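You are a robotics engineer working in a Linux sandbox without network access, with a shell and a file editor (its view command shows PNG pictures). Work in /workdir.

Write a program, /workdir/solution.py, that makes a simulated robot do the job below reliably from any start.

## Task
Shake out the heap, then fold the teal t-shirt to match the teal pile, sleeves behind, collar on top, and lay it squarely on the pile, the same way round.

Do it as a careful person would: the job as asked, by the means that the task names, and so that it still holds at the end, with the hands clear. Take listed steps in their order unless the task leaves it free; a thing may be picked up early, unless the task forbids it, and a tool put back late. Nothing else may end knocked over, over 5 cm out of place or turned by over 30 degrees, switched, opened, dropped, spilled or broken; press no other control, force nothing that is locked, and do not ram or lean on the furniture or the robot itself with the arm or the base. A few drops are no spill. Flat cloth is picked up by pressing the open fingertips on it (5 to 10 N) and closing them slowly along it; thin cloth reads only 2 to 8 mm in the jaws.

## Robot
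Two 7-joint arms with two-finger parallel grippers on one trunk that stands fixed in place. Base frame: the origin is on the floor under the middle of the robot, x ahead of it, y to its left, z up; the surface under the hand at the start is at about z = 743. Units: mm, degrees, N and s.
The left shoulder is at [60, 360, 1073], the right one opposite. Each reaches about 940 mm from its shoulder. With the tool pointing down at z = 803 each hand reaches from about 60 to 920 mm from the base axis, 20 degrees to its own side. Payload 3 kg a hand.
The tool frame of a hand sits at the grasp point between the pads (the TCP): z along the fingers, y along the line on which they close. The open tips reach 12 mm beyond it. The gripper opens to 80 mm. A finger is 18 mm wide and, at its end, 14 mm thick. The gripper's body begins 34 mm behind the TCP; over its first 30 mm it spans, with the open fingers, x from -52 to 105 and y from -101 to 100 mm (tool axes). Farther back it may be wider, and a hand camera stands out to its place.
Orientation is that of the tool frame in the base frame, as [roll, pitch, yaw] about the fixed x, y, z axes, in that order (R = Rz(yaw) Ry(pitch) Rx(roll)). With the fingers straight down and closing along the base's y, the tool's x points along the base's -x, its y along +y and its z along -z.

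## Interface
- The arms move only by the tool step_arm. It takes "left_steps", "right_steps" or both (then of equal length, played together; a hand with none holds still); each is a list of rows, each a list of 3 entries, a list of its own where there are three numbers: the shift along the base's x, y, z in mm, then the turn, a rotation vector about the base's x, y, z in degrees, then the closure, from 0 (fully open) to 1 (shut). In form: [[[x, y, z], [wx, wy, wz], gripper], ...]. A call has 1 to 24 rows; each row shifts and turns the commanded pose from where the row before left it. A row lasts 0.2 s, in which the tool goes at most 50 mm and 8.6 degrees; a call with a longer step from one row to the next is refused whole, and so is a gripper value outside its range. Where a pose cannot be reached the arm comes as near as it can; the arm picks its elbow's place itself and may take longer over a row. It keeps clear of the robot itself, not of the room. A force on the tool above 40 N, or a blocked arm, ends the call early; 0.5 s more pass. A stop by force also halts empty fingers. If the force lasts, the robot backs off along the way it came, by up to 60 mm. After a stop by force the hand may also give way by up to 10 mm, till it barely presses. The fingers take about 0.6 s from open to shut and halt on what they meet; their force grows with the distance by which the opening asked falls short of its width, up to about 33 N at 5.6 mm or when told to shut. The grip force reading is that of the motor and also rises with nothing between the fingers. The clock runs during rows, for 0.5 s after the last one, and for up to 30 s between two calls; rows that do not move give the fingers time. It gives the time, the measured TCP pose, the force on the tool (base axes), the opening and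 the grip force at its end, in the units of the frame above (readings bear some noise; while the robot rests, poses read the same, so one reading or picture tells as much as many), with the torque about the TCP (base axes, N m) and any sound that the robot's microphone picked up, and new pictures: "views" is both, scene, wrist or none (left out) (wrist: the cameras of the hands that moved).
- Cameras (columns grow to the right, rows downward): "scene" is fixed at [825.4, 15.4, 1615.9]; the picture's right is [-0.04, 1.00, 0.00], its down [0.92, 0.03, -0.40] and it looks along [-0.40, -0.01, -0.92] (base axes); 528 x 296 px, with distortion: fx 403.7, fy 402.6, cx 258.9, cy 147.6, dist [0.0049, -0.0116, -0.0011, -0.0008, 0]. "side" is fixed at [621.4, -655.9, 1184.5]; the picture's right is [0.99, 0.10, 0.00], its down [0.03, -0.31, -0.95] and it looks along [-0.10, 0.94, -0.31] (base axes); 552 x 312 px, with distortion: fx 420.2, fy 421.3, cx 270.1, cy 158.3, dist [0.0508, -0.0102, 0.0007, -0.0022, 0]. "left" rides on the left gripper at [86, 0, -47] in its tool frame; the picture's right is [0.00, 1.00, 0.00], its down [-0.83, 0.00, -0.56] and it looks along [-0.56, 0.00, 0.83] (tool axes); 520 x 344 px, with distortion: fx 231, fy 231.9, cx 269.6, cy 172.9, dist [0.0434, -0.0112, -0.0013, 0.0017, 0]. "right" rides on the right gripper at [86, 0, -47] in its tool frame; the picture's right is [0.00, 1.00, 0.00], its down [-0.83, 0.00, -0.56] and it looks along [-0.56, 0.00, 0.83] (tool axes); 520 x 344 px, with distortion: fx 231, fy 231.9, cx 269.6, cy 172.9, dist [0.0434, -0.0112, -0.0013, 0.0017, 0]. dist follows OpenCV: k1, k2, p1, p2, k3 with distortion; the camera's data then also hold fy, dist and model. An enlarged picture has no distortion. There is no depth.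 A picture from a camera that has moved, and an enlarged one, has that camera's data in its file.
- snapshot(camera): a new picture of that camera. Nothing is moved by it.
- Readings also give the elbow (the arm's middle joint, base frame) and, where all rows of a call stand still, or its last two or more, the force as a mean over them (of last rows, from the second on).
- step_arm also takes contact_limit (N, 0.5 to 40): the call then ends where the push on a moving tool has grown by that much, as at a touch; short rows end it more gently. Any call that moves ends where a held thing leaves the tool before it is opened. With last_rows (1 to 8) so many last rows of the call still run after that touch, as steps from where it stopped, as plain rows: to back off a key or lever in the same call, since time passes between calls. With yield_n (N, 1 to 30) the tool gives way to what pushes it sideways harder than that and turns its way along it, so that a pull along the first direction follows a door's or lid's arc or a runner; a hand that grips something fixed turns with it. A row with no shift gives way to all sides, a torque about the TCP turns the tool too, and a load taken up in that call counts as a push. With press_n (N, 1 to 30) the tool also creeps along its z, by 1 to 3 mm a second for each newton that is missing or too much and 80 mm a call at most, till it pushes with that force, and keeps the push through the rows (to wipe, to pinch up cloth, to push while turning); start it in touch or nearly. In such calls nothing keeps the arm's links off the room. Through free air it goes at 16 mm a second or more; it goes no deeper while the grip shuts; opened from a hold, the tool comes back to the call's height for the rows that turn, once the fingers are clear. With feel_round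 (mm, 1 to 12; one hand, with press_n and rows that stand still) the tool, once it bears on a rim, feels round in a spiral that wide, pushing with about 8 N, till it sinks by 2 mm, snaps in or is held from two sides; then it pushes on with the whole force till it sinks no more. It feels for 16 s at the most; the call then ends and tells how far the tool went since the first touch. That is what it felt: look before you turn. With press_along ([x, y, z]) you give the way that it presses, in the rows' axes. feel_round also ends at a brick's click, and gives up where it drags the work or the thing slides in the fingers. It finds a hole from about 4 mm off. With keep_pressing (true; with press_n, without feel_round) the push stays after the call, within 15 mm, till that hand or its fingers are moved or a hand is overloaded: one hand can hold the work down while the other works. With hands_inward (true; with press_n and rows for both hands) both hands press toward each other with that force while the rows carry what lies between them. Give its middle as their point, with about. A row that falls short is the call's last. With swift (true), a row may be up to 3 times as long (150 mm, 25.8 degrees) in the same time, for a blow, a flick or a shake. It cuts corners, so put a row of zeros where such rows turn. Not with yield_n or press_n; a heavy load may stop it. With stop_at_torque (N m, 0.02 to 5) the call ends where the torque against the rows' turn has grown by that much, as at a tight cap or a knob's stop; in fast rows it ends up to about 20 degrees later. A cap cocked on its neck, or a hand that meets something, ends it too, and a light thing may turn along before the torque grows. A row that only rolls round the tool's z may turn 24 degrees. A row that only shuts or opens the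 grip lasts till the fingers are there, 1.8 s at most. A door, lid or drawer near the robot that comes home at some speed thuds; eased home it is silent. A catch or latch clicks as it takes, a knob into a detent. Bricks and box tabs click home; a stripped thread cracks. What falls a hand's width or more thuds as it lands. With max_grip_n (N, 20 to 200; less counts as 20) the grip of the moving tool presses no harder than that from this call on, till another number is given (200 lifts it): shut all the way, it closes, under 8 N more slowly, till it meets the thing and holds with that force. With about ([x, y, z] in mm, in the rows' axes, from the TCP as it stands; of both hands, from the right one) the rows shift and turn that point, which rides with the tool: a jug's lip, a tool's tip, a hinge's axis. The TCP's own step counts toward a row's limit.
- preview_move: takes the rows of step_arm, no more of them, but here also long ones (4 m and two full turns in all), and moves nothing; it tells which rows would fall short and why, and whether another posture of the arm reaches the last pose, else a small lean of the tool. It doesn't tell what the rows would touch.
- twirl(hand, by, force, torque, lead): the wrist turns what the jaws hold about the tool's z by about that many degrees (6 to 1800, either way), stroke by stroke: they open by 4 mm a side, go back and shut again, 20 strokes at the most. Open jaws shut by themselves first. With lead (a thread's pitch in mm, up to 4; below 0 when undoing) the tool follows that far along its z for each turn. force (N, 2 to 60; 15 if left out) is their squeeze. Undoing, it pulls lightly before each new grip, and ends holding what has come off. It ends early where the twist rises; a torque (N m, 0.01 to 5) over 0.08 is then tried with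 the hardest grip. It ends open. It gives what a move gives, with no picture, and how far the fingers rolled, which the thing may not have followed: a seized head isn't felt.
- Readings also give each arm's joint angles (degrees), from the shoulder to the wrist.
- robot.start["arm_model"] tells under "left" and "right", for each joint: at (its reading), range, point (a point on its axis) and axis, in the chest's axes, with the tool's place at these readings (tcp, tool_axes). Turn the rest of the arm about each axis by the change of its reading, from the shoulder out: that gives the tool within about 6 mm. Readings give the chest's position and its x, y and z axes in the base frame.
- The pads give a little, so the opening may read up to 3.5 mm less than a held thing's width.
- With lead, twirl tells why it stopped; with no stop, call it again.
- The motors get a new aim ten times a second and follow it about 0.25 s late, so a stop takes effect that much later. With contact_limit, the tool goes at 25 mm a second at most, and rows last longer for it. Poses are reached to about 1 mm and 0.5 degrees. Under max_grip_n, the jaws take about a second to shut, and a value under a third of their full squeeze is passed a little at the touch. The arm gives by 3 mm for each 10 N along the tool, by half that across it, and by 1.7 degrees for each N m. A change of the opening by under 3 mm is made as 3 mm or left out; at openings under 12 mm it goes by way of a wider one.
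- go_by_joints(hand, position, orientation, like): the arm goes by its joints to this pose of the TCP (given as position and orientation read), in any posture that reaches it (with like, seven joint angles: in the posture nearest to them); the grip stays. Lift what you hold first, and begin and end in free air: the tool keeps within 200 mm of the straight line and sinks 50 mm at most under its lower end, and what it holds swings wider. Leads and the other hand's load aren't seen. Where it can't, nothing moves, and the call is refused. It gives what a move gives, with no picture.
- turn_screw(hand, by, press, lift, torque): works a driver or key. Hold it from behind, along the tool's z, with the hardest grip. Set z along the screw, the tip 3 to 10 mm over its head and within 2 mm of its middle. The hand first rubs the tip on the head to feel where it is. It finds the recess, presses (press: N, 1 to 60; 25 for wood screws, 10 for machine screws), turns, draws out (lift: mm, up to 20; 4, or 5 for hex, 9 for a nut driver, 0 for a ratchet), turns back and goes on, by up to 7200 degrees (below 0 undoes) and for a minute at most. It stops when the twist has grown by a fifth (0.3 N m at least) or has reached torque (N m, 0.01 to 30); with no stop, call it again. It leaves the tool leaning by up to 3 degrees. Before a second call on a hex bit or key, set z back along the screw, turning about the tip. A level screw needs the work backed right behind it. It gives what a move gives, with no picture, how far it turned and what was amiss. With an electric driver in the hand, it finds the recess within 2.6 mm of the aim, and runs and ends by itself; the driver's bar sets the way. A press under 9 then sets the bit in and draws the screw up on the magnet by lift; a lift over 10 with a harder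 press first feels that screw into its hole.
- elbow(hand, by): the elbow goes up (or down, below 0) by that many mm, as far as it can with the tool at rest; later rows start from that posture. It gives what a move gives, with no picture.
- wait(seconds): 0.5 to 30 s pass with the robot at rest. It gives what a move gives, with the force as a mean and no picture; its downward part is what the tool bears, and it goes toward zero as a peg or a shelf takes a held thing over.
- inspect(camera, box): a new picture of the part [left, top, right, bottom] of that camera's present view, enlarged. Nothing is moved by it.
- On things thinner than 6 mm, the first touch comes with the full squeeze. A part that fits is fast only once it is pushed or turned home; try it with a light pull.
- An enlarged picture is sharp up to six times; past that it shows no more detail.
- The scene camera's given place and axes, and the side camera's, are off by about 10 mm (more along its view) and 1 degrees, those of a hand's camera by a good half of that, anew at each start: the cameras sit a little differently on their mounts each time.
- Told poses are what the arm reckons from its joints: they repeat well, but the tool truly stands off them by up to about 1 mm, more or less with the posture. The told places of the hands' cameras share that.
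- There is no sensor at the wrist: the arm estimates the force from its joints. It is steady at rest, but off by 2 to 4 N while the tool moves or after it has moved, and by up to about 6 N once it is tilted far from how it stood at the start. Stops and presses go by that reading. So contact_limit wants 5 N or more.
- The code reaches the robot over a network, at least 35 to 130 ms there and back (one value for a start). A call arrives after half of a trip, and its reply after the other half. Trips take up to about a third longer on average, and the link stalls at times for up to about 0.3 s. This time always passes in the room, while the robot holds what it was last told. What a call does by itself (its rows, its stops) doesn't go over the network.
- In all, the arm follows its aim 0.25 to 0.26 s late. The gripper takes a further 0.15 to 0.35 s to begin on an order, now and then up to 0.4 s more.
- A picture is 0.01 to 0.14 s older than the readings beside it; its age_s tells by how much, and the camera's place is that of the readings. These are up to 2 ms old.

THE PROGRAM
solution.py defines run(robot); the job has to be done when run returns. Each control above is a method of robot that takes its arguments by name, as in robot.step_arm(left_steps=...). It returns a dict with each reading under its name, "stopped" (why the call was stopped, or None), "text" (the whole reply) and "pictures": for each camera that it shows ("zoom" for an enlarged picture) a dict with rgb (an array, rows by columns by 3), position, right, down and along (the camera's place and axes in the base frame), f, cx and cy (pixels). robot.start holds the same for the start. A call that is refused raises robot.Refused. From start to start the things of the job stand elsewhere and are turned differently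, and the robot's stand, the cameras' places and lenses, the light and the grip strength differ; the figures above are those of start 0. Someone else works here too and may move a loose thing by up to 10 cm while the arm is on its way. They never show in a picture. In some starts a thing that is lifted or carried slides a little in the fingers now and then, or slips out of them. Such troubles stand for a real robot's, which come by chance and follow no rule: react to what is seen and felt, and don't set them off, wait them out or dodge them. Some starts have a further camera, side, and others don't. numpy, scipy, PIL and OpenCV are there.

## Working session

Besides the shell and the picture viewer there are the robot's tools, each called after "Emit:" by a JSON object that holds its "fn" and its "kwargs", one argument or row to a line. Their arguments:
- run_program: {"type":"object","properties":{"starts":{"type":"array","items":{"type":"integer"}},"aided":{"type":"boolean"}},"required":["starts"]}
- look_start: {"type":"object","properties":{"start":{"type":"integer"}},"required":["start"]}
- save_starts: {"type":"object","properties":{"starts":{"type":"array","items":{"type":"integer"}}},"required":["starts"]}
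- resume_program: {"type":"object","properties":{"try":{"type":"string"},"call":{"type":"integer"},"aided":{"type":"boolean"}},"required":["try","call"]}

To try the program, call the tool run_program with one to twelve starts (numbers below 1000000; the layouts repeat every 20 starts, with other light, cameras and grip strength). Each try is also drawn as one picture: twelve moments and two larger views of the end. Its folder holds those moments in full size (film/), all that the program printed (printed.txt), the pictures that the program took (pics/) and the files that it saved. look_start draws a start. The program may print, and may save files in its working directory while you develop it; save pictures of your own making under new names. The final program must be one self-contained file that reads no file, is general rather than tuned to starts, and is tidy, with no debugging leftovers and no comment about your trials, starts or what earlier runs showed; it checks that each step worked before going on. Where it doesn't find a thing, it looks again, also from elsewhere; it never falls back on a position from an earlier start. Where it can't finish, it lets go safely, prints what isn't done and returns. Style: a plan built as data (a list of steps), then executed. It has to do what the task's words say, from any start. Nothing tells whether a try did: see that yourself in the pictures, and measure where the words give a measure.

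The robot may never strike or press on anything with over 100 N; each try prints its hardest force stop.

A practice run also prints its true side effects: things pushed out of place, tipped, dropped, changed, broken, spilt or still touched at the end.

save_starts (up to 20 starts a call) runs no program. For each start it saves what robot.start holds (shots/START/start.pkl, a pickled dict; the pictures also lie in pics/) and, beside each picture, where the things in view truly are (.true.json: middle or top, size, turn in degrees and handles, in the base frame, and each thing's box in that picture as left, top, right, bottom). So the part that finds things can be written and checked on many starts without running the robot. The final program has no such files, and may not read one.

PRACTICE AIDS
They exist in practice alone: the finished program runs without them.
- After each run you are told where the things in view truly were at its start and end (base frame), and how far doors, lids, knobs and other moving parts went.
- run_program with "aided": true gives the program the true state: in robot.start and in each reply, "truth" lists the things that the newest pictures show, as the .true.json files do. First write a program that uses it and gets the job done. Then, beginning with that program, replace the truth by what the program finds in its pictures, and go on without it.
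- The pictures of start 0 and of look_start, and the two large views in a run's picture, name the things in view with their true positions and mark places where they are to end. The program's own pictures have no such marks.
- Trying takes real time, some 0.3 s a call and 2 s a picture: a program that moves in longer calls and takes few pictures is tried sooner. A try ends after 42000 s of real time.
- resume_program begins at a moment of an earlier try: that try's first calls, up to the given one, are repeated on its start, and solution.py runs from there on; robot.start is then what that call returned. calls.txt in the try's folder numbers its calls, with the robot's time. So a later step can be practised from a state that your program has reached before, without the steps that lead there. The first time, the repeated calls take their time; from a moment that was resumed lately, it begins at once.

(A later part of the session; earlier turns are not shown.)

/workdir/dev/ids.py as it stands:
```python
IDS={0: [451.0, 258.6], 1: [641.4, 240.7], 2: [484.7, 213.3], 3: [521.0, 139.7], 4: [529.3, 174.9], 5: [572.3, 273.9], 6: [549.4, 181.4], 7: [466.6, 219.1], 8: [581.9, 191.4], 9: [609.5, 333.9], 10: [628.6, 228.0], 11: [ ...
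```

View /workdir/v/t.png

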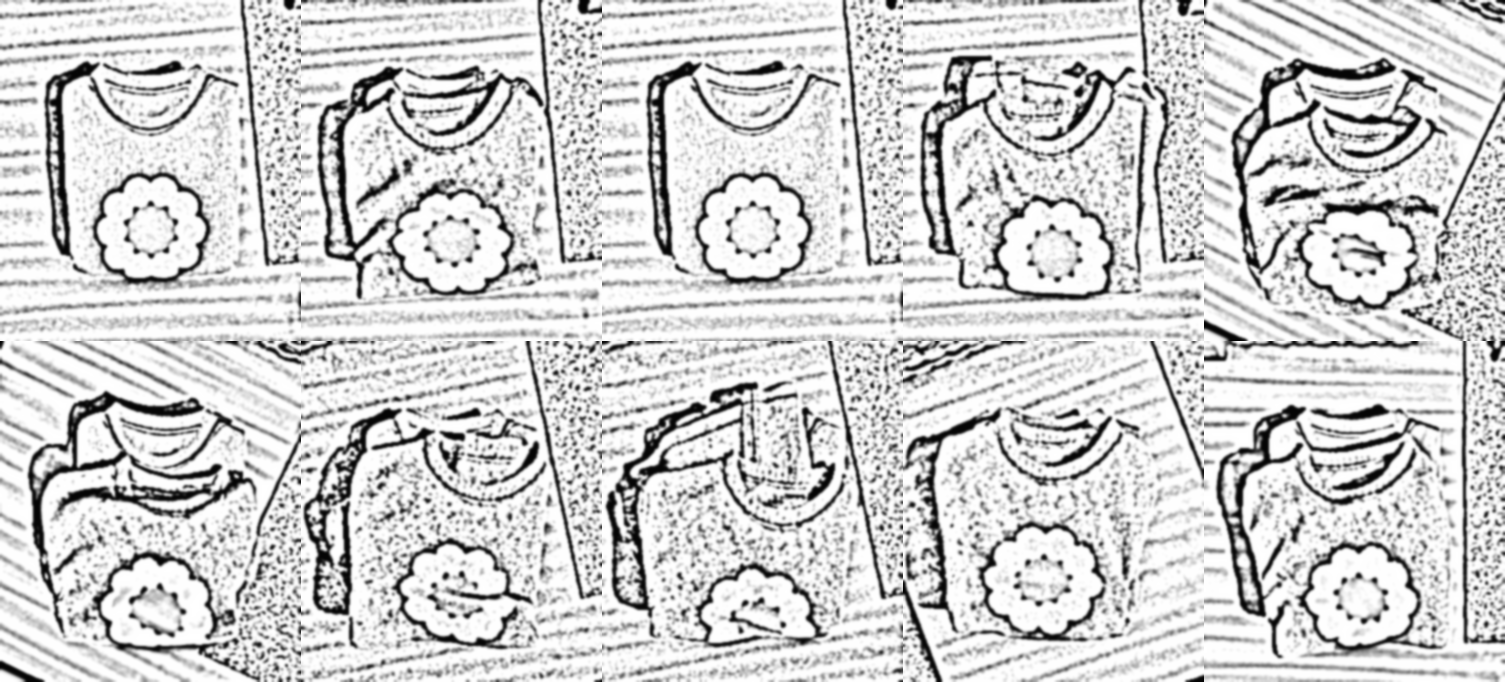

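```bash
cd /workdir; wc -l dev/*.py; cat dev/mk.sh; cat dev/core.py
```

```text
   110 dev/b1.py
   116 dev/b2.py
   131 dev/b3.py
    46 dev/base.py
   119 dev/c1.py
    79 dev/cal0.py
   419 dev/core.py
   354 dev/core_old.py
   116 dev/d1.py
    33 dev/dbg.py
    15 dev/e1.py
    41 dev/e2.py
    28 dev/e3.py
     1 dev/ids.py
   348 dev/job.py
    30 dev/mock.py
    96 dev/moves.py
   168 dev/sight.py
   496 dev/sol_b1.py
    33 dev/t1.py
    21 dev/t2.py
    34 dev/top.py
  2834 total
#!/bin/bash
# usage: mk.sh main.py [extra line]   |   mk.sh final
cd /workdir
if [ "$1" = final ]; then cat dev/core.py dev/moves.py dev/sight.py dev/job.py > solution.py
else (cat dev/core.py dev/moves.py dev/sight.py dev/job.py dev/ids.py dev/dbg.py dev/$1; echo "$2") > solution.py; fi
import itertools
import math
from dataclasses import dataclass, replace

import cv2
import numpy as np
from scipy import ndimage
from scipy.optimize import least_squares
from scipy.spatial.distance import cdist
from scipy.spatial.transform import Rotation

HANDS = ("left", "right")
SIDE = {"left": 1.0, "right": -1.0}
TABLE_Z = 743.0
PILE_Z = 782.0
TIP = 12.0
CELL = 2.0
GRID_X = np.arange(220.0, 1060.0, CELL)
GRID_Y = np.arange(-560.0, 640.0, CELL)
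GRID = np.stack(np.meshgrid(GRID_X, GRID_Y, indexing="ij"), -1)
DOWN = np.diag([-1.0, 1.0, -1.0])
ROWS_PER_CALL = 10


def vec(*values):
    return np.array(values, float)


def unit(v):
    return np.asarray(v, float) / np.maximum(np.linalg.norm(v, axis=-1, keepdims=True), 1e-9)


def norm(v):
    return float(np.linalg.norm(v))


def heading(v):
    return math.degrees(math.atan2(v[1], v[0]))


def towards(angle):
    return vec(math.cos(math.radians(angle)), math.sin(math.radians(angle)))


def across(v):
    return vec(-v[1], v[0])


def wrap(angle, middle=0.0, period=360.0):
    return middle + (angle - middle + period / 2) % period - period / 2


def at(xy, z):
    return vec(xy[0], xy[1], z)


def cell_of(xy):
    return (np.asarray(xy) - GRID[0, 0]) / CELL


def sample(image, xy):
    cells = cell_of(xy)
    return ndimage.map_coordinates(image, [cells[..., 0], cells[..., 1]], order=1, mode="nearest")


def disc(radius):
    size = 2 * int(round(radius / CELL)) + 1
    return cv2.getStructuringElement(cv2.MORPH_ELLIPSE, (size, size))


# ---------------------------------------------------------------- arms

def tool_matrix(yaw, lean):
    tilt = Rotation.from_rotvec(np.asarray(lean, float) @ [[0, 1, 0], [-1, 0, 0]], degrees=True)
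    return (tilt * Rotation.from_euler("z", yaw, degrees=True)).as_matrix() @ DOWN


@dataclass(frozen=True)
class Pose:
    """A hand's TCP, its turn about the vertical, its body's lean (degrees, in x and y) and jaw gap."""
    p: np.ndarray
    yaw: float = 0.0
    lean: tuple = (0.0, 0.0)
    gap: float = 80.0

    def matrix(self):
        return tool_matrix(self.yaw, self.lean)

    def blend(self, other, t):
        lean = np.array(self.lean) * (1 - t) + np.array(other.lean) * t
        return Pose(self.p * (1 - t) + other.p * t, self.yaw * (1 - t) + other.yaw * t,
                    tuple(lean), self.gap * (1 - t) + other.gap * t)

    def moved(self, *shift):
        return replace(self, p=self.p + vec(*shift))


HAND_BALLS = np.array([[0, 0, -8], [-8, -64, -66], [-8, -20, -66], [-8, 20, -66], [-8, 64, -66], [78, 0, -58],
                       [0, 0, -135], [0, 0, -195], [0, 0, -250]], float)
HAND_RADII = [22, 44, 44, 44, 44, 46, 54, 62, 62]
LEFT_RADII, RIGHT_RADII = np.array(HAND_RADII + [72, 88] + [102] * 5), np.array(HAND_RADII + [84, 90, 90, 86, 82, 82, 82])
HAND_CORNERS = np.array([[x, y, -34] for x, y in
                         [(-52, 0), (-35, -101), (-35, 101), (35, -101), (35, 101), (105, -25), (105, 25)]], float)
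ANY_LEAN = np.array([(x, y) for x in range(-56, 57, 8) for y in range(-56, 57, 8) if math.hypot(x, y) < 60], float)
UPPER_ARM, FOREARM, FULL_STRETCH, ELBOW_ROOM = 326.6, 392.8, 700.0, 372.0


def shoulder(hand):
    return vec(60, 360 * SIDE[hand], 1073)


def tool_points(model, angles):
    """The TCP and the ends of the tool's axes at these joint angles."""
    points = np.array(model["tcp"]) + 100 * np.vstack([np.zeros(3), model["tool_axes"]])
    for axis, point, change in reversed(list(zip(model["axis"], model["point"], np.subtract(angles, model["at"])))):
        points = Rotation.from_rotvec(np.array(axis) * change, degrees=True).apply(points - point) + point
    return points


def yaw_room(hand, pose):
    """Degrees left to the last wrist joint before its stop."""
    bearing = heading((pose.p - shoulder(hand))[:2])
    return 160 - abs(pose.yaw - bearing + 45 * SIDE[hand])


def arm_shapes(hand, pose, extra_leans, pile):
    """For each extra lean: balls that cover the arm, the mm by which it overreaches or meets the room, and
    how near the shoulder and the wrist come to their singular postures."""
    matrices = tool_matrix(pose.yaw, extra_leans + pose.lean)
    axis, root = matrices[:, :, 2], shoulder(hand)
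    back = pose.p - 207 * axis
    wrist = back + 88 * unit(np.cross(axis, np.cross(root - back, axis)))
    stretch = np.linalg.norm(wrist - root, axis=1, keepdims=True)
    line, span = unit(wrist - root), np.minimum(stretch, UPPER_ARM + FOREARM - 1)
    along = (UPPER_ARM ** 2 - FOREARM ** 2 + span ** 2) / (2 * span)
    rise = np.sqrt(np.maximum(UPPER_ARM ** 2 - along ** 2, 0))
    elbow = root + along * line + rise * unit(vec(0, 0, 1) - line * line[:, 2:])
    links = [wrist + (elbow - wrist) * t for t in np.linspace(0, 1, 6)] + [(elbow + root) / 2]
    balls = np.hstack([pose.p + HAND_BALLS @ matrices.transpose(0, 2, 1), np.stack(links, 1)])
    corners = pose.p + HAND_CORNERS @ matrices.transpose(0, 2, 1)
    floor = np.where(pile is not None and pile.covers(corners[..., :2], 20), PILE_Z + 6, TABLE_Z + 10)
    trouble = np.maximum(stretch[:, 0] - FULL_STRETCH, 0) + np.maximum(floor - corners[..., 2], 0).max(1)
    ahead = unit(line[:, :2])
    pitch = [np.degrees(np.arctan2(-v[:, 2], (v[:, :2] * ahead).sum(1))) for v in (axis, wrist - elbow)]
    strain = 0.5 * np.maximum(36 - (pitch[0] - pitch[1]), 0)
    if hand == "left":
        trouble += 0.4 * np.maximum(elbow[:, 1] - ELBOW_ROOM, 0)
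        strain += 0.15 * np.maximum(130 - ((elbow - root)[:, :2] * ahead).sum(1), 0)
    return balls, trouble, strain


def can_reach(hand, pose):
    return arm_shapes(hand, pose, ANY_LEAN, None)[1].min() < 2


def leant(poses, pile, before=((0, 0), (0, 0)), choices=(ANY_LEAN, ANY_LEAN)):
    """Leans both hands till they reach and keep apart. Returns the poses, the added leans and the trouble left."""
    options = []
    for hand, last, extra in zip(HANDS, before, choices):
        balls, trouble, strain = arm_shapes(hand, poses[hand], extra, pile)
        effort = strain + ((extra ** 2).sum(1) + 0.7 * ((extra - last) ** 2).sum(1)) / 400
        order = np.argsort(trouble + effort)[:90]
        options.append((extra[order], balls[order], trouble[order], effort[order]))
    for count in (1, 90):
        (extra_l, balls_l, trouble_l, effort_l), (extra_r, balls_r, trouble_r, effort_r) = (
            [part[:count] for part in option] for option in options)
        gaps = cdist(balls_l.reshape(-1, 3), balls_r.reshape(-1, 3)).reshape(len(balls_l), len(LEFT_RADII), len(balls_r), -1)
        gaps = gaps - LEFT_RADII[:, None, None] - RIGHT_RADII
        clearance = gaps.min((1, 3))
        crowding = 0.2 * np.maximum(20 - clearance, 0) + 0.08 * np.maximum(90 - gaps[:, 8:, :, 8:].min((1, 3)), 0)
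        if crowding[0, 0] == 0:
            break
    trouble = trouble_l[:, None] + trouble_r + np.maximum(8 - clearance, 0)
    effort = effort_l[:, None] + effort_r + crowding
    i, j = np.unravel_index(np.argmin(trouble + effort), trouble.shape)
    added = extra_l[i], extra_r[j]
    return ({hand: replace(poses[hand], lean=tuple(extra + poses[hand].lean)) for hand, extra in zip(HANDS, added)},
            added, float(trouble[i, j]))


def rows_through(start, waypoints, step, turn):
    """Poses of both hands, row by row, from start through the waypoints ({hand: Pose})."""
    rows = [start]
    for goal in waypoints:
        last, count = rows[-1], 1
        for hand in goal:
            angle = math.hypot(goal[hand].yaw - last[hand].yaw, norm(np.subtract(goal[hand].lean, last[hand].lean)))
            count = max(count, math.ceil(norm(goal[hand].p - last[hand].p) / step), math.ceil(angle / turn))
        rows += [{hand: last[hand].blend(goal.get(hand, last[hand]), (i + 1) / count) for hand in HANDS}
                 for i in range(count)]
    return rows[1:]


def cleared(rows, pile):
    """The rows with the leans that they need, and the worst trouble that is left in them."""
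    path, added, worst = [], np.zeros((2, 2)), 0.0
    for poses in rows:
        poses, added, trouble = leant(poses, pile, added)
        path.append(poses)
        worst = max(worst, trouble + sum(max(-yaw_room(hand, poses[hand]), 0) for hand in HANDS))
    return path, worst


class Arms:
    """Plays waypoints, each {hand: Pose}, as rows of step_arm."""

    def __init__(self, robot):
        self.robot = robot
        self.reply, self.pile = robot.start, None
        self.pose = {hand: self.measured(hand, 0.0, self.opening(hand)) for hand in HANDS}

    def opening(self, hand):
        return float(self.reply[hand + "_opening"])

    def force(self, hand):
        return np.array(self.reply[hand + "_force"], float)

    def wait(self, seconds):
        self.reply = self.robot.wait(seconds=seconds)

    def measured(self, hand, near_yaw, gap):
        matrix = Rotation.from_euler("xyz", self.reply[hand + "_orientation"], degrees=True).as_matrix()
        up = -matrix[:, 2]
        lean = unit(up[:2]) * math.degrees(math.acos(min(up[2], 1.0)))
        turn = DOWN @ tool_matrix(0.0, lean).T @ matrix @ DOWN
        return Pose(np.array(self.reply[hand + "_position"], float), wrap(heading(turn[:2, 0]), near_yaw),
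                    tuple(lean), gap)

    def go(self, *waypoints, step=48.0, exact=False, **options):
        """Moves through the waypoints, leaning the hands where needed. Returns why it was stopped, or None."""
        most, most_turn = (149.0, 25.0) if options.get("swift") else (49.5, 8.3)
        path = rows_through(self.pose, waypoints, step, 0.8 * most_turn)
        if not exact:
            path = rows_through(self.pose, cleared(path, self.pile)[0], most, most_turn)
        hands = [hand for hand in HANDS if not exact or any(hand in point for point in waypoints)]
        shortfalls = 0
        while path:
            rows = path[:math.ceil(len(path) / math.ceil(len(path) / ROWS_PER_CALL))]
            if not exact and rows[-1]["left"].p[1] > max(self.pose["left"].p[1] + 40, 130):
                _, tilt, twist = self.reply["left_joint angles"][:3]
                self.untwist("left", 12 if tilt * twist > 0 else 45)
            stopped = self.play(hands, rows, options)
            if stopped:
                return stopped
            away = [max(norm(self.pose[hand].p - row[hand].p) for hand in hands) for row in rows]
            done = len(rows) if away[-1] < 15 or "press_n" in options else int(np.argmin(away)) + 1
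            shortfalls += done < len(rows)
            if shortfalls > 3:
                return "the arms fall short"
            path = rows_through(self.pose, path[done:], most, most_turn)
        return None

    def untwist(self, hand, allowed):
        """Takes the twist out of an upper arm, so that its elbow stands upright; the hand ends where it is."""
        angles, model = np.array(self.reply[hand + "_joint angles"]), self.robot.start["arm_model"][hand]
        if abs(angles[2]) <= allowed and abs(angles[4]) < 110 and angles[5] > 5:
            return
        bearing, goal = heading(self.pose[hand].p - shoulder(hand)), tool_points(model, angles)
        guess = [-SIDE[hand] * bearing, 20, 0, 100, 0, 80, SIDE[hand] * (self.pose[hand].yaw - bearing)]
        like = least_squares(lambda q: np.r_[(tool_points(model, q) - goal).ravel(), q[2]], guess).x
        try:
            self.reply = self.robot.go_by_joints(hand=hand, position=self.reply[hand + "_position"],
                                                 orientation=self.reply[hand + "_orientation"], like=like.tolist())
        except self.robot.Refused:
            self.reply = self.robot.elbow(hand=hand, by=120)

    def play(self, hands, path, options):
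        steps = {}
        for hand in hands:
            poses = [self.pose[hand]] + [row[hand] for row in path]
            steps[hand + "_steps"] = [
                [(b.p - a.p).round(3).tolist(),
                 Rotation.from_matrix(b.matrix() @ a.matrix().T).as_rotvec(degrees=True).round(4).tolist(),
                 float(np.clip(1 - b.gap / 80, 0, 1))] for a, b in zip(poses, poses[1:])]
        self.reply = self.robot.step_arm(**steps, **options)
        stopped = self.reply["stopped"]
        for hand in hands:
            told = path[-1][hand]
            found = self.measured(hand, (told.yaw + self.pose[hand].yaw) / 2, told.gap)
            astray = stopped or "press_n" in options or norm(found.p - told.p) > 4
            self.pose[hand] = found if astray else told.blend(found, 0.4)
        return stopped


# ---------------------------------------------------------------- cameras

class View:
    """One picture of a hand camera, with the camera's corrected place."""

    def __init__(self, picture, hand, mount):
        self.rgb, self.hand = picture["rgb"], hand
        self.told_place = np.array(picture["position"], float)
        axes = np.array([picture["right"], picture["down"], picture["along"]], float).T
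        self.told_axes = Rotation.from_matrix(axes).as_matrix()
        self.lens = np.array([[picture["f"], 0, picture["cx"]],
                              [0, picture.get("fy", picture["f"]), picture["cy"]], [0, 0, 1]], float)
        self.dist = np.array(picture.get("dist", np.zeros(5)), float)
        self.remount(mount)

    def remount(self, mount):
        self.place = self.told_place + self.told_axes @ mount[:3]
        self.axes = self.told_axes @ Rotation.from_rotvec(mount[3:], degrees=True).as_matrix()

    def project(self, points):
        local = (points - self.place) @ self.axes
        x, y = np.moveaxis(local[..., :2] / np.maximum(local[..., 2:], 1e-3), -1, 0)
        k1, k2, p1, p2, k3 = self.dist
        r = np.minimum(x * x + y * y, 3.0)
        gain = 1 + r * (k1 + r * (k2 + r * k3))
        u = x * gain + 2 * p1 * x * y + p2 * (r + 2 * x * x)
        v = y * gain + 2 * p2 * x * y + p1 * (r + 2 * y * y)
        return np.stack([u * self.lens[0, 0] + self.lens[0, 2], v * self.lens[1, 1] + self.lens[1, 2]], -1)

    def directions(self, pixels):
        flat = cv2.undistortPoints(np.asarray(pixels, float).reshape(-1, 1, 2), self.lens, self.dist).reshape(-1, 2)
        rays = np.c_[flat, np.ones(len(flat))]
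        return rays / np.linalg.norm(rays, axis=1, keepdims=True)

    def unhidden(self):
        """The part of the picture that the hand's own open fingers leave free."""
        rows, columns = np.indices(self.rgb.shape[:2])
        x, y = (columns - self.lens[0, 2]) / self.lens[0, 0], (rows - self.lens[1, 2]) / self.lens[1, 1]
        return ~((y > 0.24) & (abs(x) > 0.27) & (abs(x) < 0.72 + 1.2 * (y - 0.24)))

    def from_above(self, image, z, outside=0):
        pixels = self.project(np.dstack([GRID, np.full(GRID.shape[:2], z)])).astype(np.float32)
        return cv2.remap(image, pixels[..., 0], pixels[..., 1], cv2.INTER_LINEAR, borderValue=outside)

    def tealness(self):
        rgb = self.rgb.astype(np.float32)
        return (rgb[..., 1] - rgb[..., 0]) / (rgb[..., 1] + rgb[..., 0] + 20)


def fit_mounts(views):
    """How each camera sits on its hand: rays to the same feature have to meet."""
    sift = cv2.SIFT_create(1200, contrastThreshold=0.015)
    features = []
    for view in views:
        points, looks = sift.detectAndCompute(cv2.cvtColor(view.rgb, cv2.COLOR_RGB2GRAY), view.unhidden().astype(np.uint8))
        if len(points) > 10:
            features.append((view, view.directions([point.pt for point in points]), looks))
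    pairs = []
    for (a, rays_a, looks_a), (b, rays_b, looks_b) in itertools.combinations(features, 2):
        good = [m for m, n in cv2.BFMatcher().knnMatch(looks_a, looks_b, k=2) if m.distance < 0.75 * n.distance]
        if len(good) > 3:
            pairs.append((a, b, rays_a[[m.queryIdx for m in good]], rays_b[[m.trainIdx for m in good]]))

    def meetings(mounts):
        for view in views:
            view.remount(mounts.reshape(2, 6)[HANDS.index(view.hand)])
        gaps, heights = [], []
        for a, b, rays_a, rays_b in pairs:
            rays_a, rays_b, base = rays_a @ a.axes.T, rays_b @ b.axes.T, b.place - a.place
            normal = np.cross(rays_a, rays_b)
            size = np.linalg.norm(normal, axis=1) + 1e-9
            gaps.append(normal @ base / size)
            heights.append(a.place[2] + rays_a[:, 2] * (np.cross(base, rays_b) * normal).sum(1) / size ** 2)
        return np.concatenate(gaps), np.concatenate(heights)

    mounts, spread = np.zeros(12), np.tile([5, 5, 8, 0.5, 0.5, 0.5], 2)
    for gate in (20, 6, 3) if pairs else ():
        gaps, heights = meetings(mounts)
        keep = (abs(gaps) < gate) & (abs(heights - TABLE_Z - 40) < 110)
        mounts = least_squares(lambda m: np.r_[meetings(m)[0][keep], m / spread], mounts, loss="soft_l1").x
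    for view in views:
        view.remount(mounts.reshape(2, 6)[HANDS.index(view.hand)])
    return dict(zip(HANDS, mounts.reshape(2, 6)))


def teal_map(views, z):
    """Cells of the plane at height z that every camera which sees them finds covered with teal cloth."""
    seen = np.zeros(GRID.shape[:2], bool)
    covered = np.ones(GRID.shape[:2], bool)
    for view in views:
        teal = view.tealness()
        inside = ndimage.binary_fill_holes(teal > 0.08)
        teal = np.where(inside, np.maximum(teal, 0.12), teal).astype(np.float32)
        free = view.from_above(view.unhidden().astype(np.float32), z) > 0.99
        covered &= ~free | (view.from_above(teal, z) > 0.08)
        seen |= free
    return cv2.morphologyEx((covered & seen).astype(np.uint8), cv2.MORPH_OPEN, disc(2)).astype(bool)


def blobs(mask, least_area=4000):
    labels, count = ndimage.label(mask)
    found = [ndimage.binary_fill_holes(labels == i) for i in range(1, count + 1)
             if (labels == i).sum() * CELL ** 2 > least_area]
    return sorted(found, key=np.sum, reverse=True)


def outline(mask):
    contours, _ = cv2.findContours(mask.astype(np.uint8), cv2.RETR_EXTERNAL, cv2.CHAIN_APPROX_NONE)
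    cells = max(contours, key=len)[:, 0]
    return GRID[cells[:, 1], cells[:, 0]]


@dataclass
class Tip:
    """A corner of an outline: where it is, which way it points, and the share of cloth round it."""
    xy: np.ndarray
    out: np.ndarray
    filled: float


def tips_of(mask, radius=26.0):
    kernel = disc(radius).astype(np.float32)
    kernel /= kernel.sum()
    image = mask.astype(np.float32)
    edge = outline(mask)
    share = cv2.filter2D(image, -1, kernel)
    filled = sample(share, edge)
    middle = np.stack([sample(cv2.filter2D(image * GRID[..., i].astype(np.float32), -1, kernel), edge)
                       for i in range(2)], -1) / filled[:, None]
    sharpest = ndimage.minimum_filter1d(filled, 25, mode="wrap")
    found = []
    for i in np.flatnonzero((filled <= sharpest) & (filled < 0.45)):
        if all(norm(edge[i] - tip.xy) > 15 for tip in found):
            found.append(Tip(edge[i], unit(edge[i] - middle[i]), float(filled[i])))
    return found
```

```bash
cd /workdir; cat dev/moves.py
```

```text
# ---------------------------------------------------------------- two-handed moves

@dataclass(frozen=True)
class Grip:
    """A pinch: its place, the headings of the cloth's edge from it and of the line of closing, and the layers' height."""
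    xy: np.ndarray
    out: float
    closing: float
    gap: float
    thick: float = 7.0

    def pose(self, half_turns):
        return Pose(at(self.xy, TABLE_Z + TIP + self.thick), wrap(self.closing - 90, 0, 180) + 180 * half_turns, gap=self.gap)


@dataclass(frozen=True)
class Hold:
    """Both hands on one cloth: the point between them, the heading from the right one to the left, their distance."""
    middle: np.ndarray
    line: float
    span: float
    twists: dict

    @classmethod
    def of(cls, poses):
        left, right = (poses[hand].p for hand in HANDS)
        line = wrap(heading(left - right), 90)
        return cls((left + right) / 2, line, norm((left - right)[:2]), {hand: poses[hand].yaw - line for hand in HANDS})

    def poses(self, lean=(0.0, 0.0)):
        return {hand: Pose(self.middle + at(SIDE[hand] * self.span / 2 * towards(self.line), 0),
                           self.line + self.twists[hand], tuple(lean), 0.0) for hand in HANDS}

    def to(self, xy, z, **changes):
        return replace(self, middle=at(xy, z), **changes)

    def way_to(self, goal):
        """Waypoints on which the hands keep their distance while the line between them turns."""
        count = 1 + int(abs(goal.line - self.line) // 20)
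        return [Hold(self.middle + (goal.middle - self.middle) * t, self.line + (goal.line - self.line) * t,
                     self.span + (goal.span - self.span) * t,
                     {hand: self.twists[hand] * (1 - t) + goal.twists[hand] * t for hand in HANDS}).poses()
                for t in np.arange(1, count + 1) / count]


def choose_pinch(options, route, pile):
    """Which of the options ({hand: Grip}) to take, and which way round, so that the route after it can be followed."""
    plans = []
    for taken in options:
        for half_turns in itertools.product((-1, 0, 1), repeat=len(taken)):
            pinch = {hand: taken[hand].pose(turns) for hand, turns in zip(taken, half_turns)}
            waypoints = route(pinch, taken)
            if min(yaw_room(hand, point[hand]) for point in [pinch] + waypoints for hand in point) < 0:
                continue
            sideways = [np.outer(np.arange(-24, 25, 4), towards(taken[hand].closing + 90 if hand in taken else 0))
                        for hand in HANDS]
            start, _, trouble = leant({**PARKED, **pinch}, pile, choices=sideways)
            path, worst = cleared(rows_through(start, waypoints, 130, 45), pile)
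            leans = np.mean([norm(poses[hand].lean) for poses in [start] + path for hand in HANDS])
            turning = sum(abs(pinch[hand].yaw) for hand in pinch)
            plans.append((max(trouble, worst), 0.1 * leans + 0.003 * turning, {hand: start[hand] for hand in taken}, taken))
    if not plans:
        return math.inf, None, None
    trouble, _, pinch, taken = min(plans, key=lambda plan: plan[0] + plan[1])
    return trouble, pinch, taken


PARKED = {hand: Pose(vec(600, 300 * SIDE[hand], 1130), 0, (24, 0)) for hand in HANDS}


def tips_outward(hold, taken):
    """The hold in which both pinched tips point away from each other."""
    return replace(hold, twists={hand: hold.twists[hand] + wrap(hold.line + 90 - 90 * SIDE[hand] - taken[hand].out)
                                 for hand in HANDS})


def laying(hold, start, end):
    """Waypoints that lower hanging cloth onto the table while they draw it from start to end."""
    way = unit(end - start)
    slack = hold.span * 0.97
    return [hold.to(start, 1185).poses(), hold.to(end - 35 * way, TABLE_Z + 50, span=slack).poses(),
            hold.to(end, TABLE_Z + 27, span=slack).poses()]


def folding(pinch, targets):
    """Waypoints that carry each pinched point over in an arch to its target."""
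    waypoints = []
    for t in (0.12, 0.3, 0.5, 0.7, 0.88, 1.0):
        waypoints.append({})
        for hand, pose in pinch.items():
            way = targets[hand] - pose.p
            rise = way[2] * t ** 0.5 + 0.35 * norm(way) * math.sin(math.pi * t) ** 0.8
            waypoints[-1][hand] = Pose(pose.p + at(way * t, rise), pose.yaw, tuple(np.multiply(pose.lean, 1 - t)), 0.0)
    return waypoints
```

```bash
cd /workdir; cat dev/sight.py
```

```text
# ---------------------------------------------------------------- what the pictures show

class Trouble(Exception):
    pass


class OutOfReach(Trouble):
    pass


@dataclass(frozen=True)
class Frame:
    """A place on the table and a direction; `along` points from the hem's end to the collar's."""
    origin: np.ndarray
    along: np.ndarray

    def point(self, ahead, aside):
        return self.origin + ahead * self.along + aside * across(self.along)

    def local(self, xy):
        return (xy - self.origin) @ self.along, (xy - self.origin) @ across(self.along)


@dataclass(frozen=True)
class Box(Frame):
    """A rectangle about its middle."""
    length: float
    width: float

    @classmethod
    def round(cls, mask, rough_along=(1.0, 0.0)):
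        middle, size, angle = cv2.minAreaRect(outline(mask).astype(np.float32))
        quarter = int(np.argmax([towards(angle + 90 * i) @ rough_along for i in range(4)]))
        return cls(vec(*middle), towards(angle + 90 * quarter), size[quarter % 2] + CELL, size[1 - quarter % 2] + CELL)

    def covers(self, xy, margin=0.0):
        ahead, aside = self.local(xy)
        return (abs(ahead) < self.length / 2 + margin) & (abs(aside) < self.width / 2 + margin)


def closed(mask, radius):
    return cv2.morphologyEx(mask.astype(np.uint8), cv2.MORPH_CLOSE, disc(radius)).astype(bool)


def opened(mask, radius):
    return cv2.morphologyEx(mask.astype(np.uint8), cv2.MORPH_OPEN, disc(radius)).astype(bool)


def hull_of(mask):
    corners = cv2.convexHull(np.argwhere(mask)[:, ::-1].astype(np.int32))
    return cv2.fillConvexPoly(np.zeros(mask.shape, np.uint8), corners, 1).astype(bool)


def yellow_map(views, z):
    found = np.zeros(GRID.shape[:2], bool)
    for view in views:
        rgb = view.rgb.astype(np.float32)
        warm = rgb[..., :2].min(-1)
        found |= view.from_above((warm - rgb[..., 2]) / (warm + rgb[..., 2] + 20) * view.unhidden(), z) > 0.37
    return opened(found, 4)


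def find_pile(views):
    """The teal thing with a flower that fills its rectangle best. The flower lies at the end opposite the collar."""
    yellow, found = yellow_map(views, PILE_Z - 12), []
    for blob in blobs(closed(teal_map(views, PILE_Z - 12), 12), 15000):
        flower = yellow & Box.round(blob).covers(GRID)
        if flower.sum() > 150:
            box = Box.round(blob, Box.round(blob).origin - GRID[flower].mean(0))
            found.append((hull_of(blob).sum() / (box.length * box.width), box))
    return max(found, key=lambda entry: entry[0])[1] if found else None


def stitch_depth(views, a, b, inward):
    """By how many per cent a line of stitches, a little inside the edge from a to b, darkens the cloth."""
    points = a + np.linspace(0.0, 1.0, 30)[:, None, None] * (b - a) + np.arange(-24.0, 45.0)[:, None] * inward
    deepest = 0.0
    for view in views:
        pixels = view.project(np.dstack([points, np.full(points.shape[:2], TABLE_Z + 3)])).astype(np.float32)
        free, teal, green = (cv2.remap(image.astype(np.float32), pixels[..., 0], pixels[..., 1], cv2.INTER_LINEAR)
                             for image in (view.unhidden(), view.tealness(), view.rgb[..., 1]))
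        seen = free.min(1) > 0.99
        if seen.sum() >= 15:
            edge = np.argmax(teal[seen] > 0.5 * np.median(teal[seen, -15:]), 1)
            edge = np.clip(ndimage.median_filter(edge, 5), 0, 42)
            profile = np.median(np.take_along_axis(np.log(green[seen] + 5), edge[:, None] + np.arange(26), 1), 0)
            deepest = max(deepest, 100 * (np.minimum(profile[5:14], profile[15:24]) - profile[10:19]).max())
    return deepest


class Sight:
    """The shirt as the hand cameras show it from above."""

    def __init__(self, views, pile):
        found = blobs(closed(teal_map(views, TABLE_Z + 3) & ~pile.covers(GRID, 22), 8))
        if not found:
            raise Trouble("the shirt is not in view")
        self.views, self.mask = views, found[0]
        self.cells, self.shape = GRID[self.mask], closed(self.mask, 16)
        self.tips = tips_of(self.shape)
        self.flower = GRID[yellow_map(views, TABLE_Z + 3) & hull_of(self.mask)]

    def flank(self, frame, side, ahead, window=8.0):
        """How far the cloth reaches to one side of the frame's axis there."""
        along, aside = frame.local(self.cells)
        return (side * aside[abs(along - ahead) < window]).max(initial=0.0) + CELL / 2

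    def end(self, frame, way, aside, window=8.0):
        """Where the cloth ends along the frame's axis, forward (way 1) or backward (-1)."""
        along, sideways = frame.local(self.cells)
        near = abs(sideways - aside) < window
        return way * ((way * along[near if near.any() else ...]).max() + CELL / 2)

    def corner(self, frame, side, from_end, from_side):
        """The point that lies so far inside the cloth's backward end and its side."""
        end = self.end(frame, -1, side * (self.flank(frame, side, self.end(frame, -1, 0) + 40) - 20), 12)
        aside = side * (self.flank(frame, side, end + from_end, 5) - from_side)
        return frame.point(self.end(frame, -1, aside, 5) + from_end, aside)

    def hem(self):
        """The middle of the hem and the way into the shirt, if the hem lies open."""
        edge, found = outline(self.shape), []
        for a, b in itertools.combinations(self.tips, 2):
            width = norm(a.xy - b.xy)
            bulge = cdist(np.linspace(a.xy, b.xy, 20), edge).min(1).max()
            if 250 < width < 340 and bulge < 22:
                inward = across(unit(a.xy - b.xy))
                frame = Frame((a.xy + b.xy) / 2, inward * np.sign(inward @ (self.cells.mean(0) - a.xy)))
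                square = max(abs(self.flank(frame, side, ahead) - width / 2) for side in (1, -1) for ahead in (50, 100, 150))
                stitches = min(stitch_depth(self.views, frame.origin, frame.point(0, aside), frame.along) for aside in (115, -115))
                found.append((stitches + 4 * (square < 25) + (width > 280), frame))
        score, frame = max(found, key=lambda entry: entry[0], default=(0, None))
        return frame if score > 4.5 else None

    def face_up(self, hem):
        ahead, aside = hem.local(self.flower)
        return ((abs(ahead - 240) < 70) & (abs(aside) < 90)).sum() > 230

    def spine(self, hem):
        """The line midway between the body's sides."""
        aheads = np.arange(50.0, 216.0, 15.0)
        slope, start = np.polyfit(aheads, [(self.flank(hem, 1, s) - self.flank(hem, -1, s)) / 2 for s in aheads], 1)
        return Frame(hem.point(0, start), unit(hem.along + slope * across(hem.along)))

    def sleeve(self, frame, side):
        """The sleeve's outermost tip."""
        along, aside = frame.local(self.cells)
        xy = self.cells[np.argmax(np.where(along > 200, side * aside + 0.35 * along, -np.inf))]
        return Tip(xy, unit(xy - self.cells[np.linalg.norm(self.cells - xy, axis=1) < 35].mean(0)), 0.0)

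    def tip_pairs(self, held_before):
        """Pairs of tips to lift by, the best first. A tip that hung lowest goes well with one that was held."""
        def worth(pair):
            apart = norm(pair[0].xy - pair[1].xy)
            plain = apart - 250 * (pair[0].filled + pair[1].filled)
            if len(held_before) < 2:
                return plain
            line = Frame(held_before[0], unit(held_before[1] - held_before[0]))
            old, new = sorted(pair, key=lambda tip: abs(line.local(tip.xy)[1]))
            if apart < 170 or min(norm(old.xy - xy) for xy in held_before) > 55:
                return plain - 1000
            return plain + 3 * abs(line.local(new.xy)[1])

        edge = outline(self.shape)
        flanks = [Tip(edge[np.argmax(side * edge[:, 1])], vec(0, side), 0.5) for side in (1, -1)]
        return sorted(itertools.combinations(self.tips, 2), key=worth, reverse=True)[:4] + [flanks]
```

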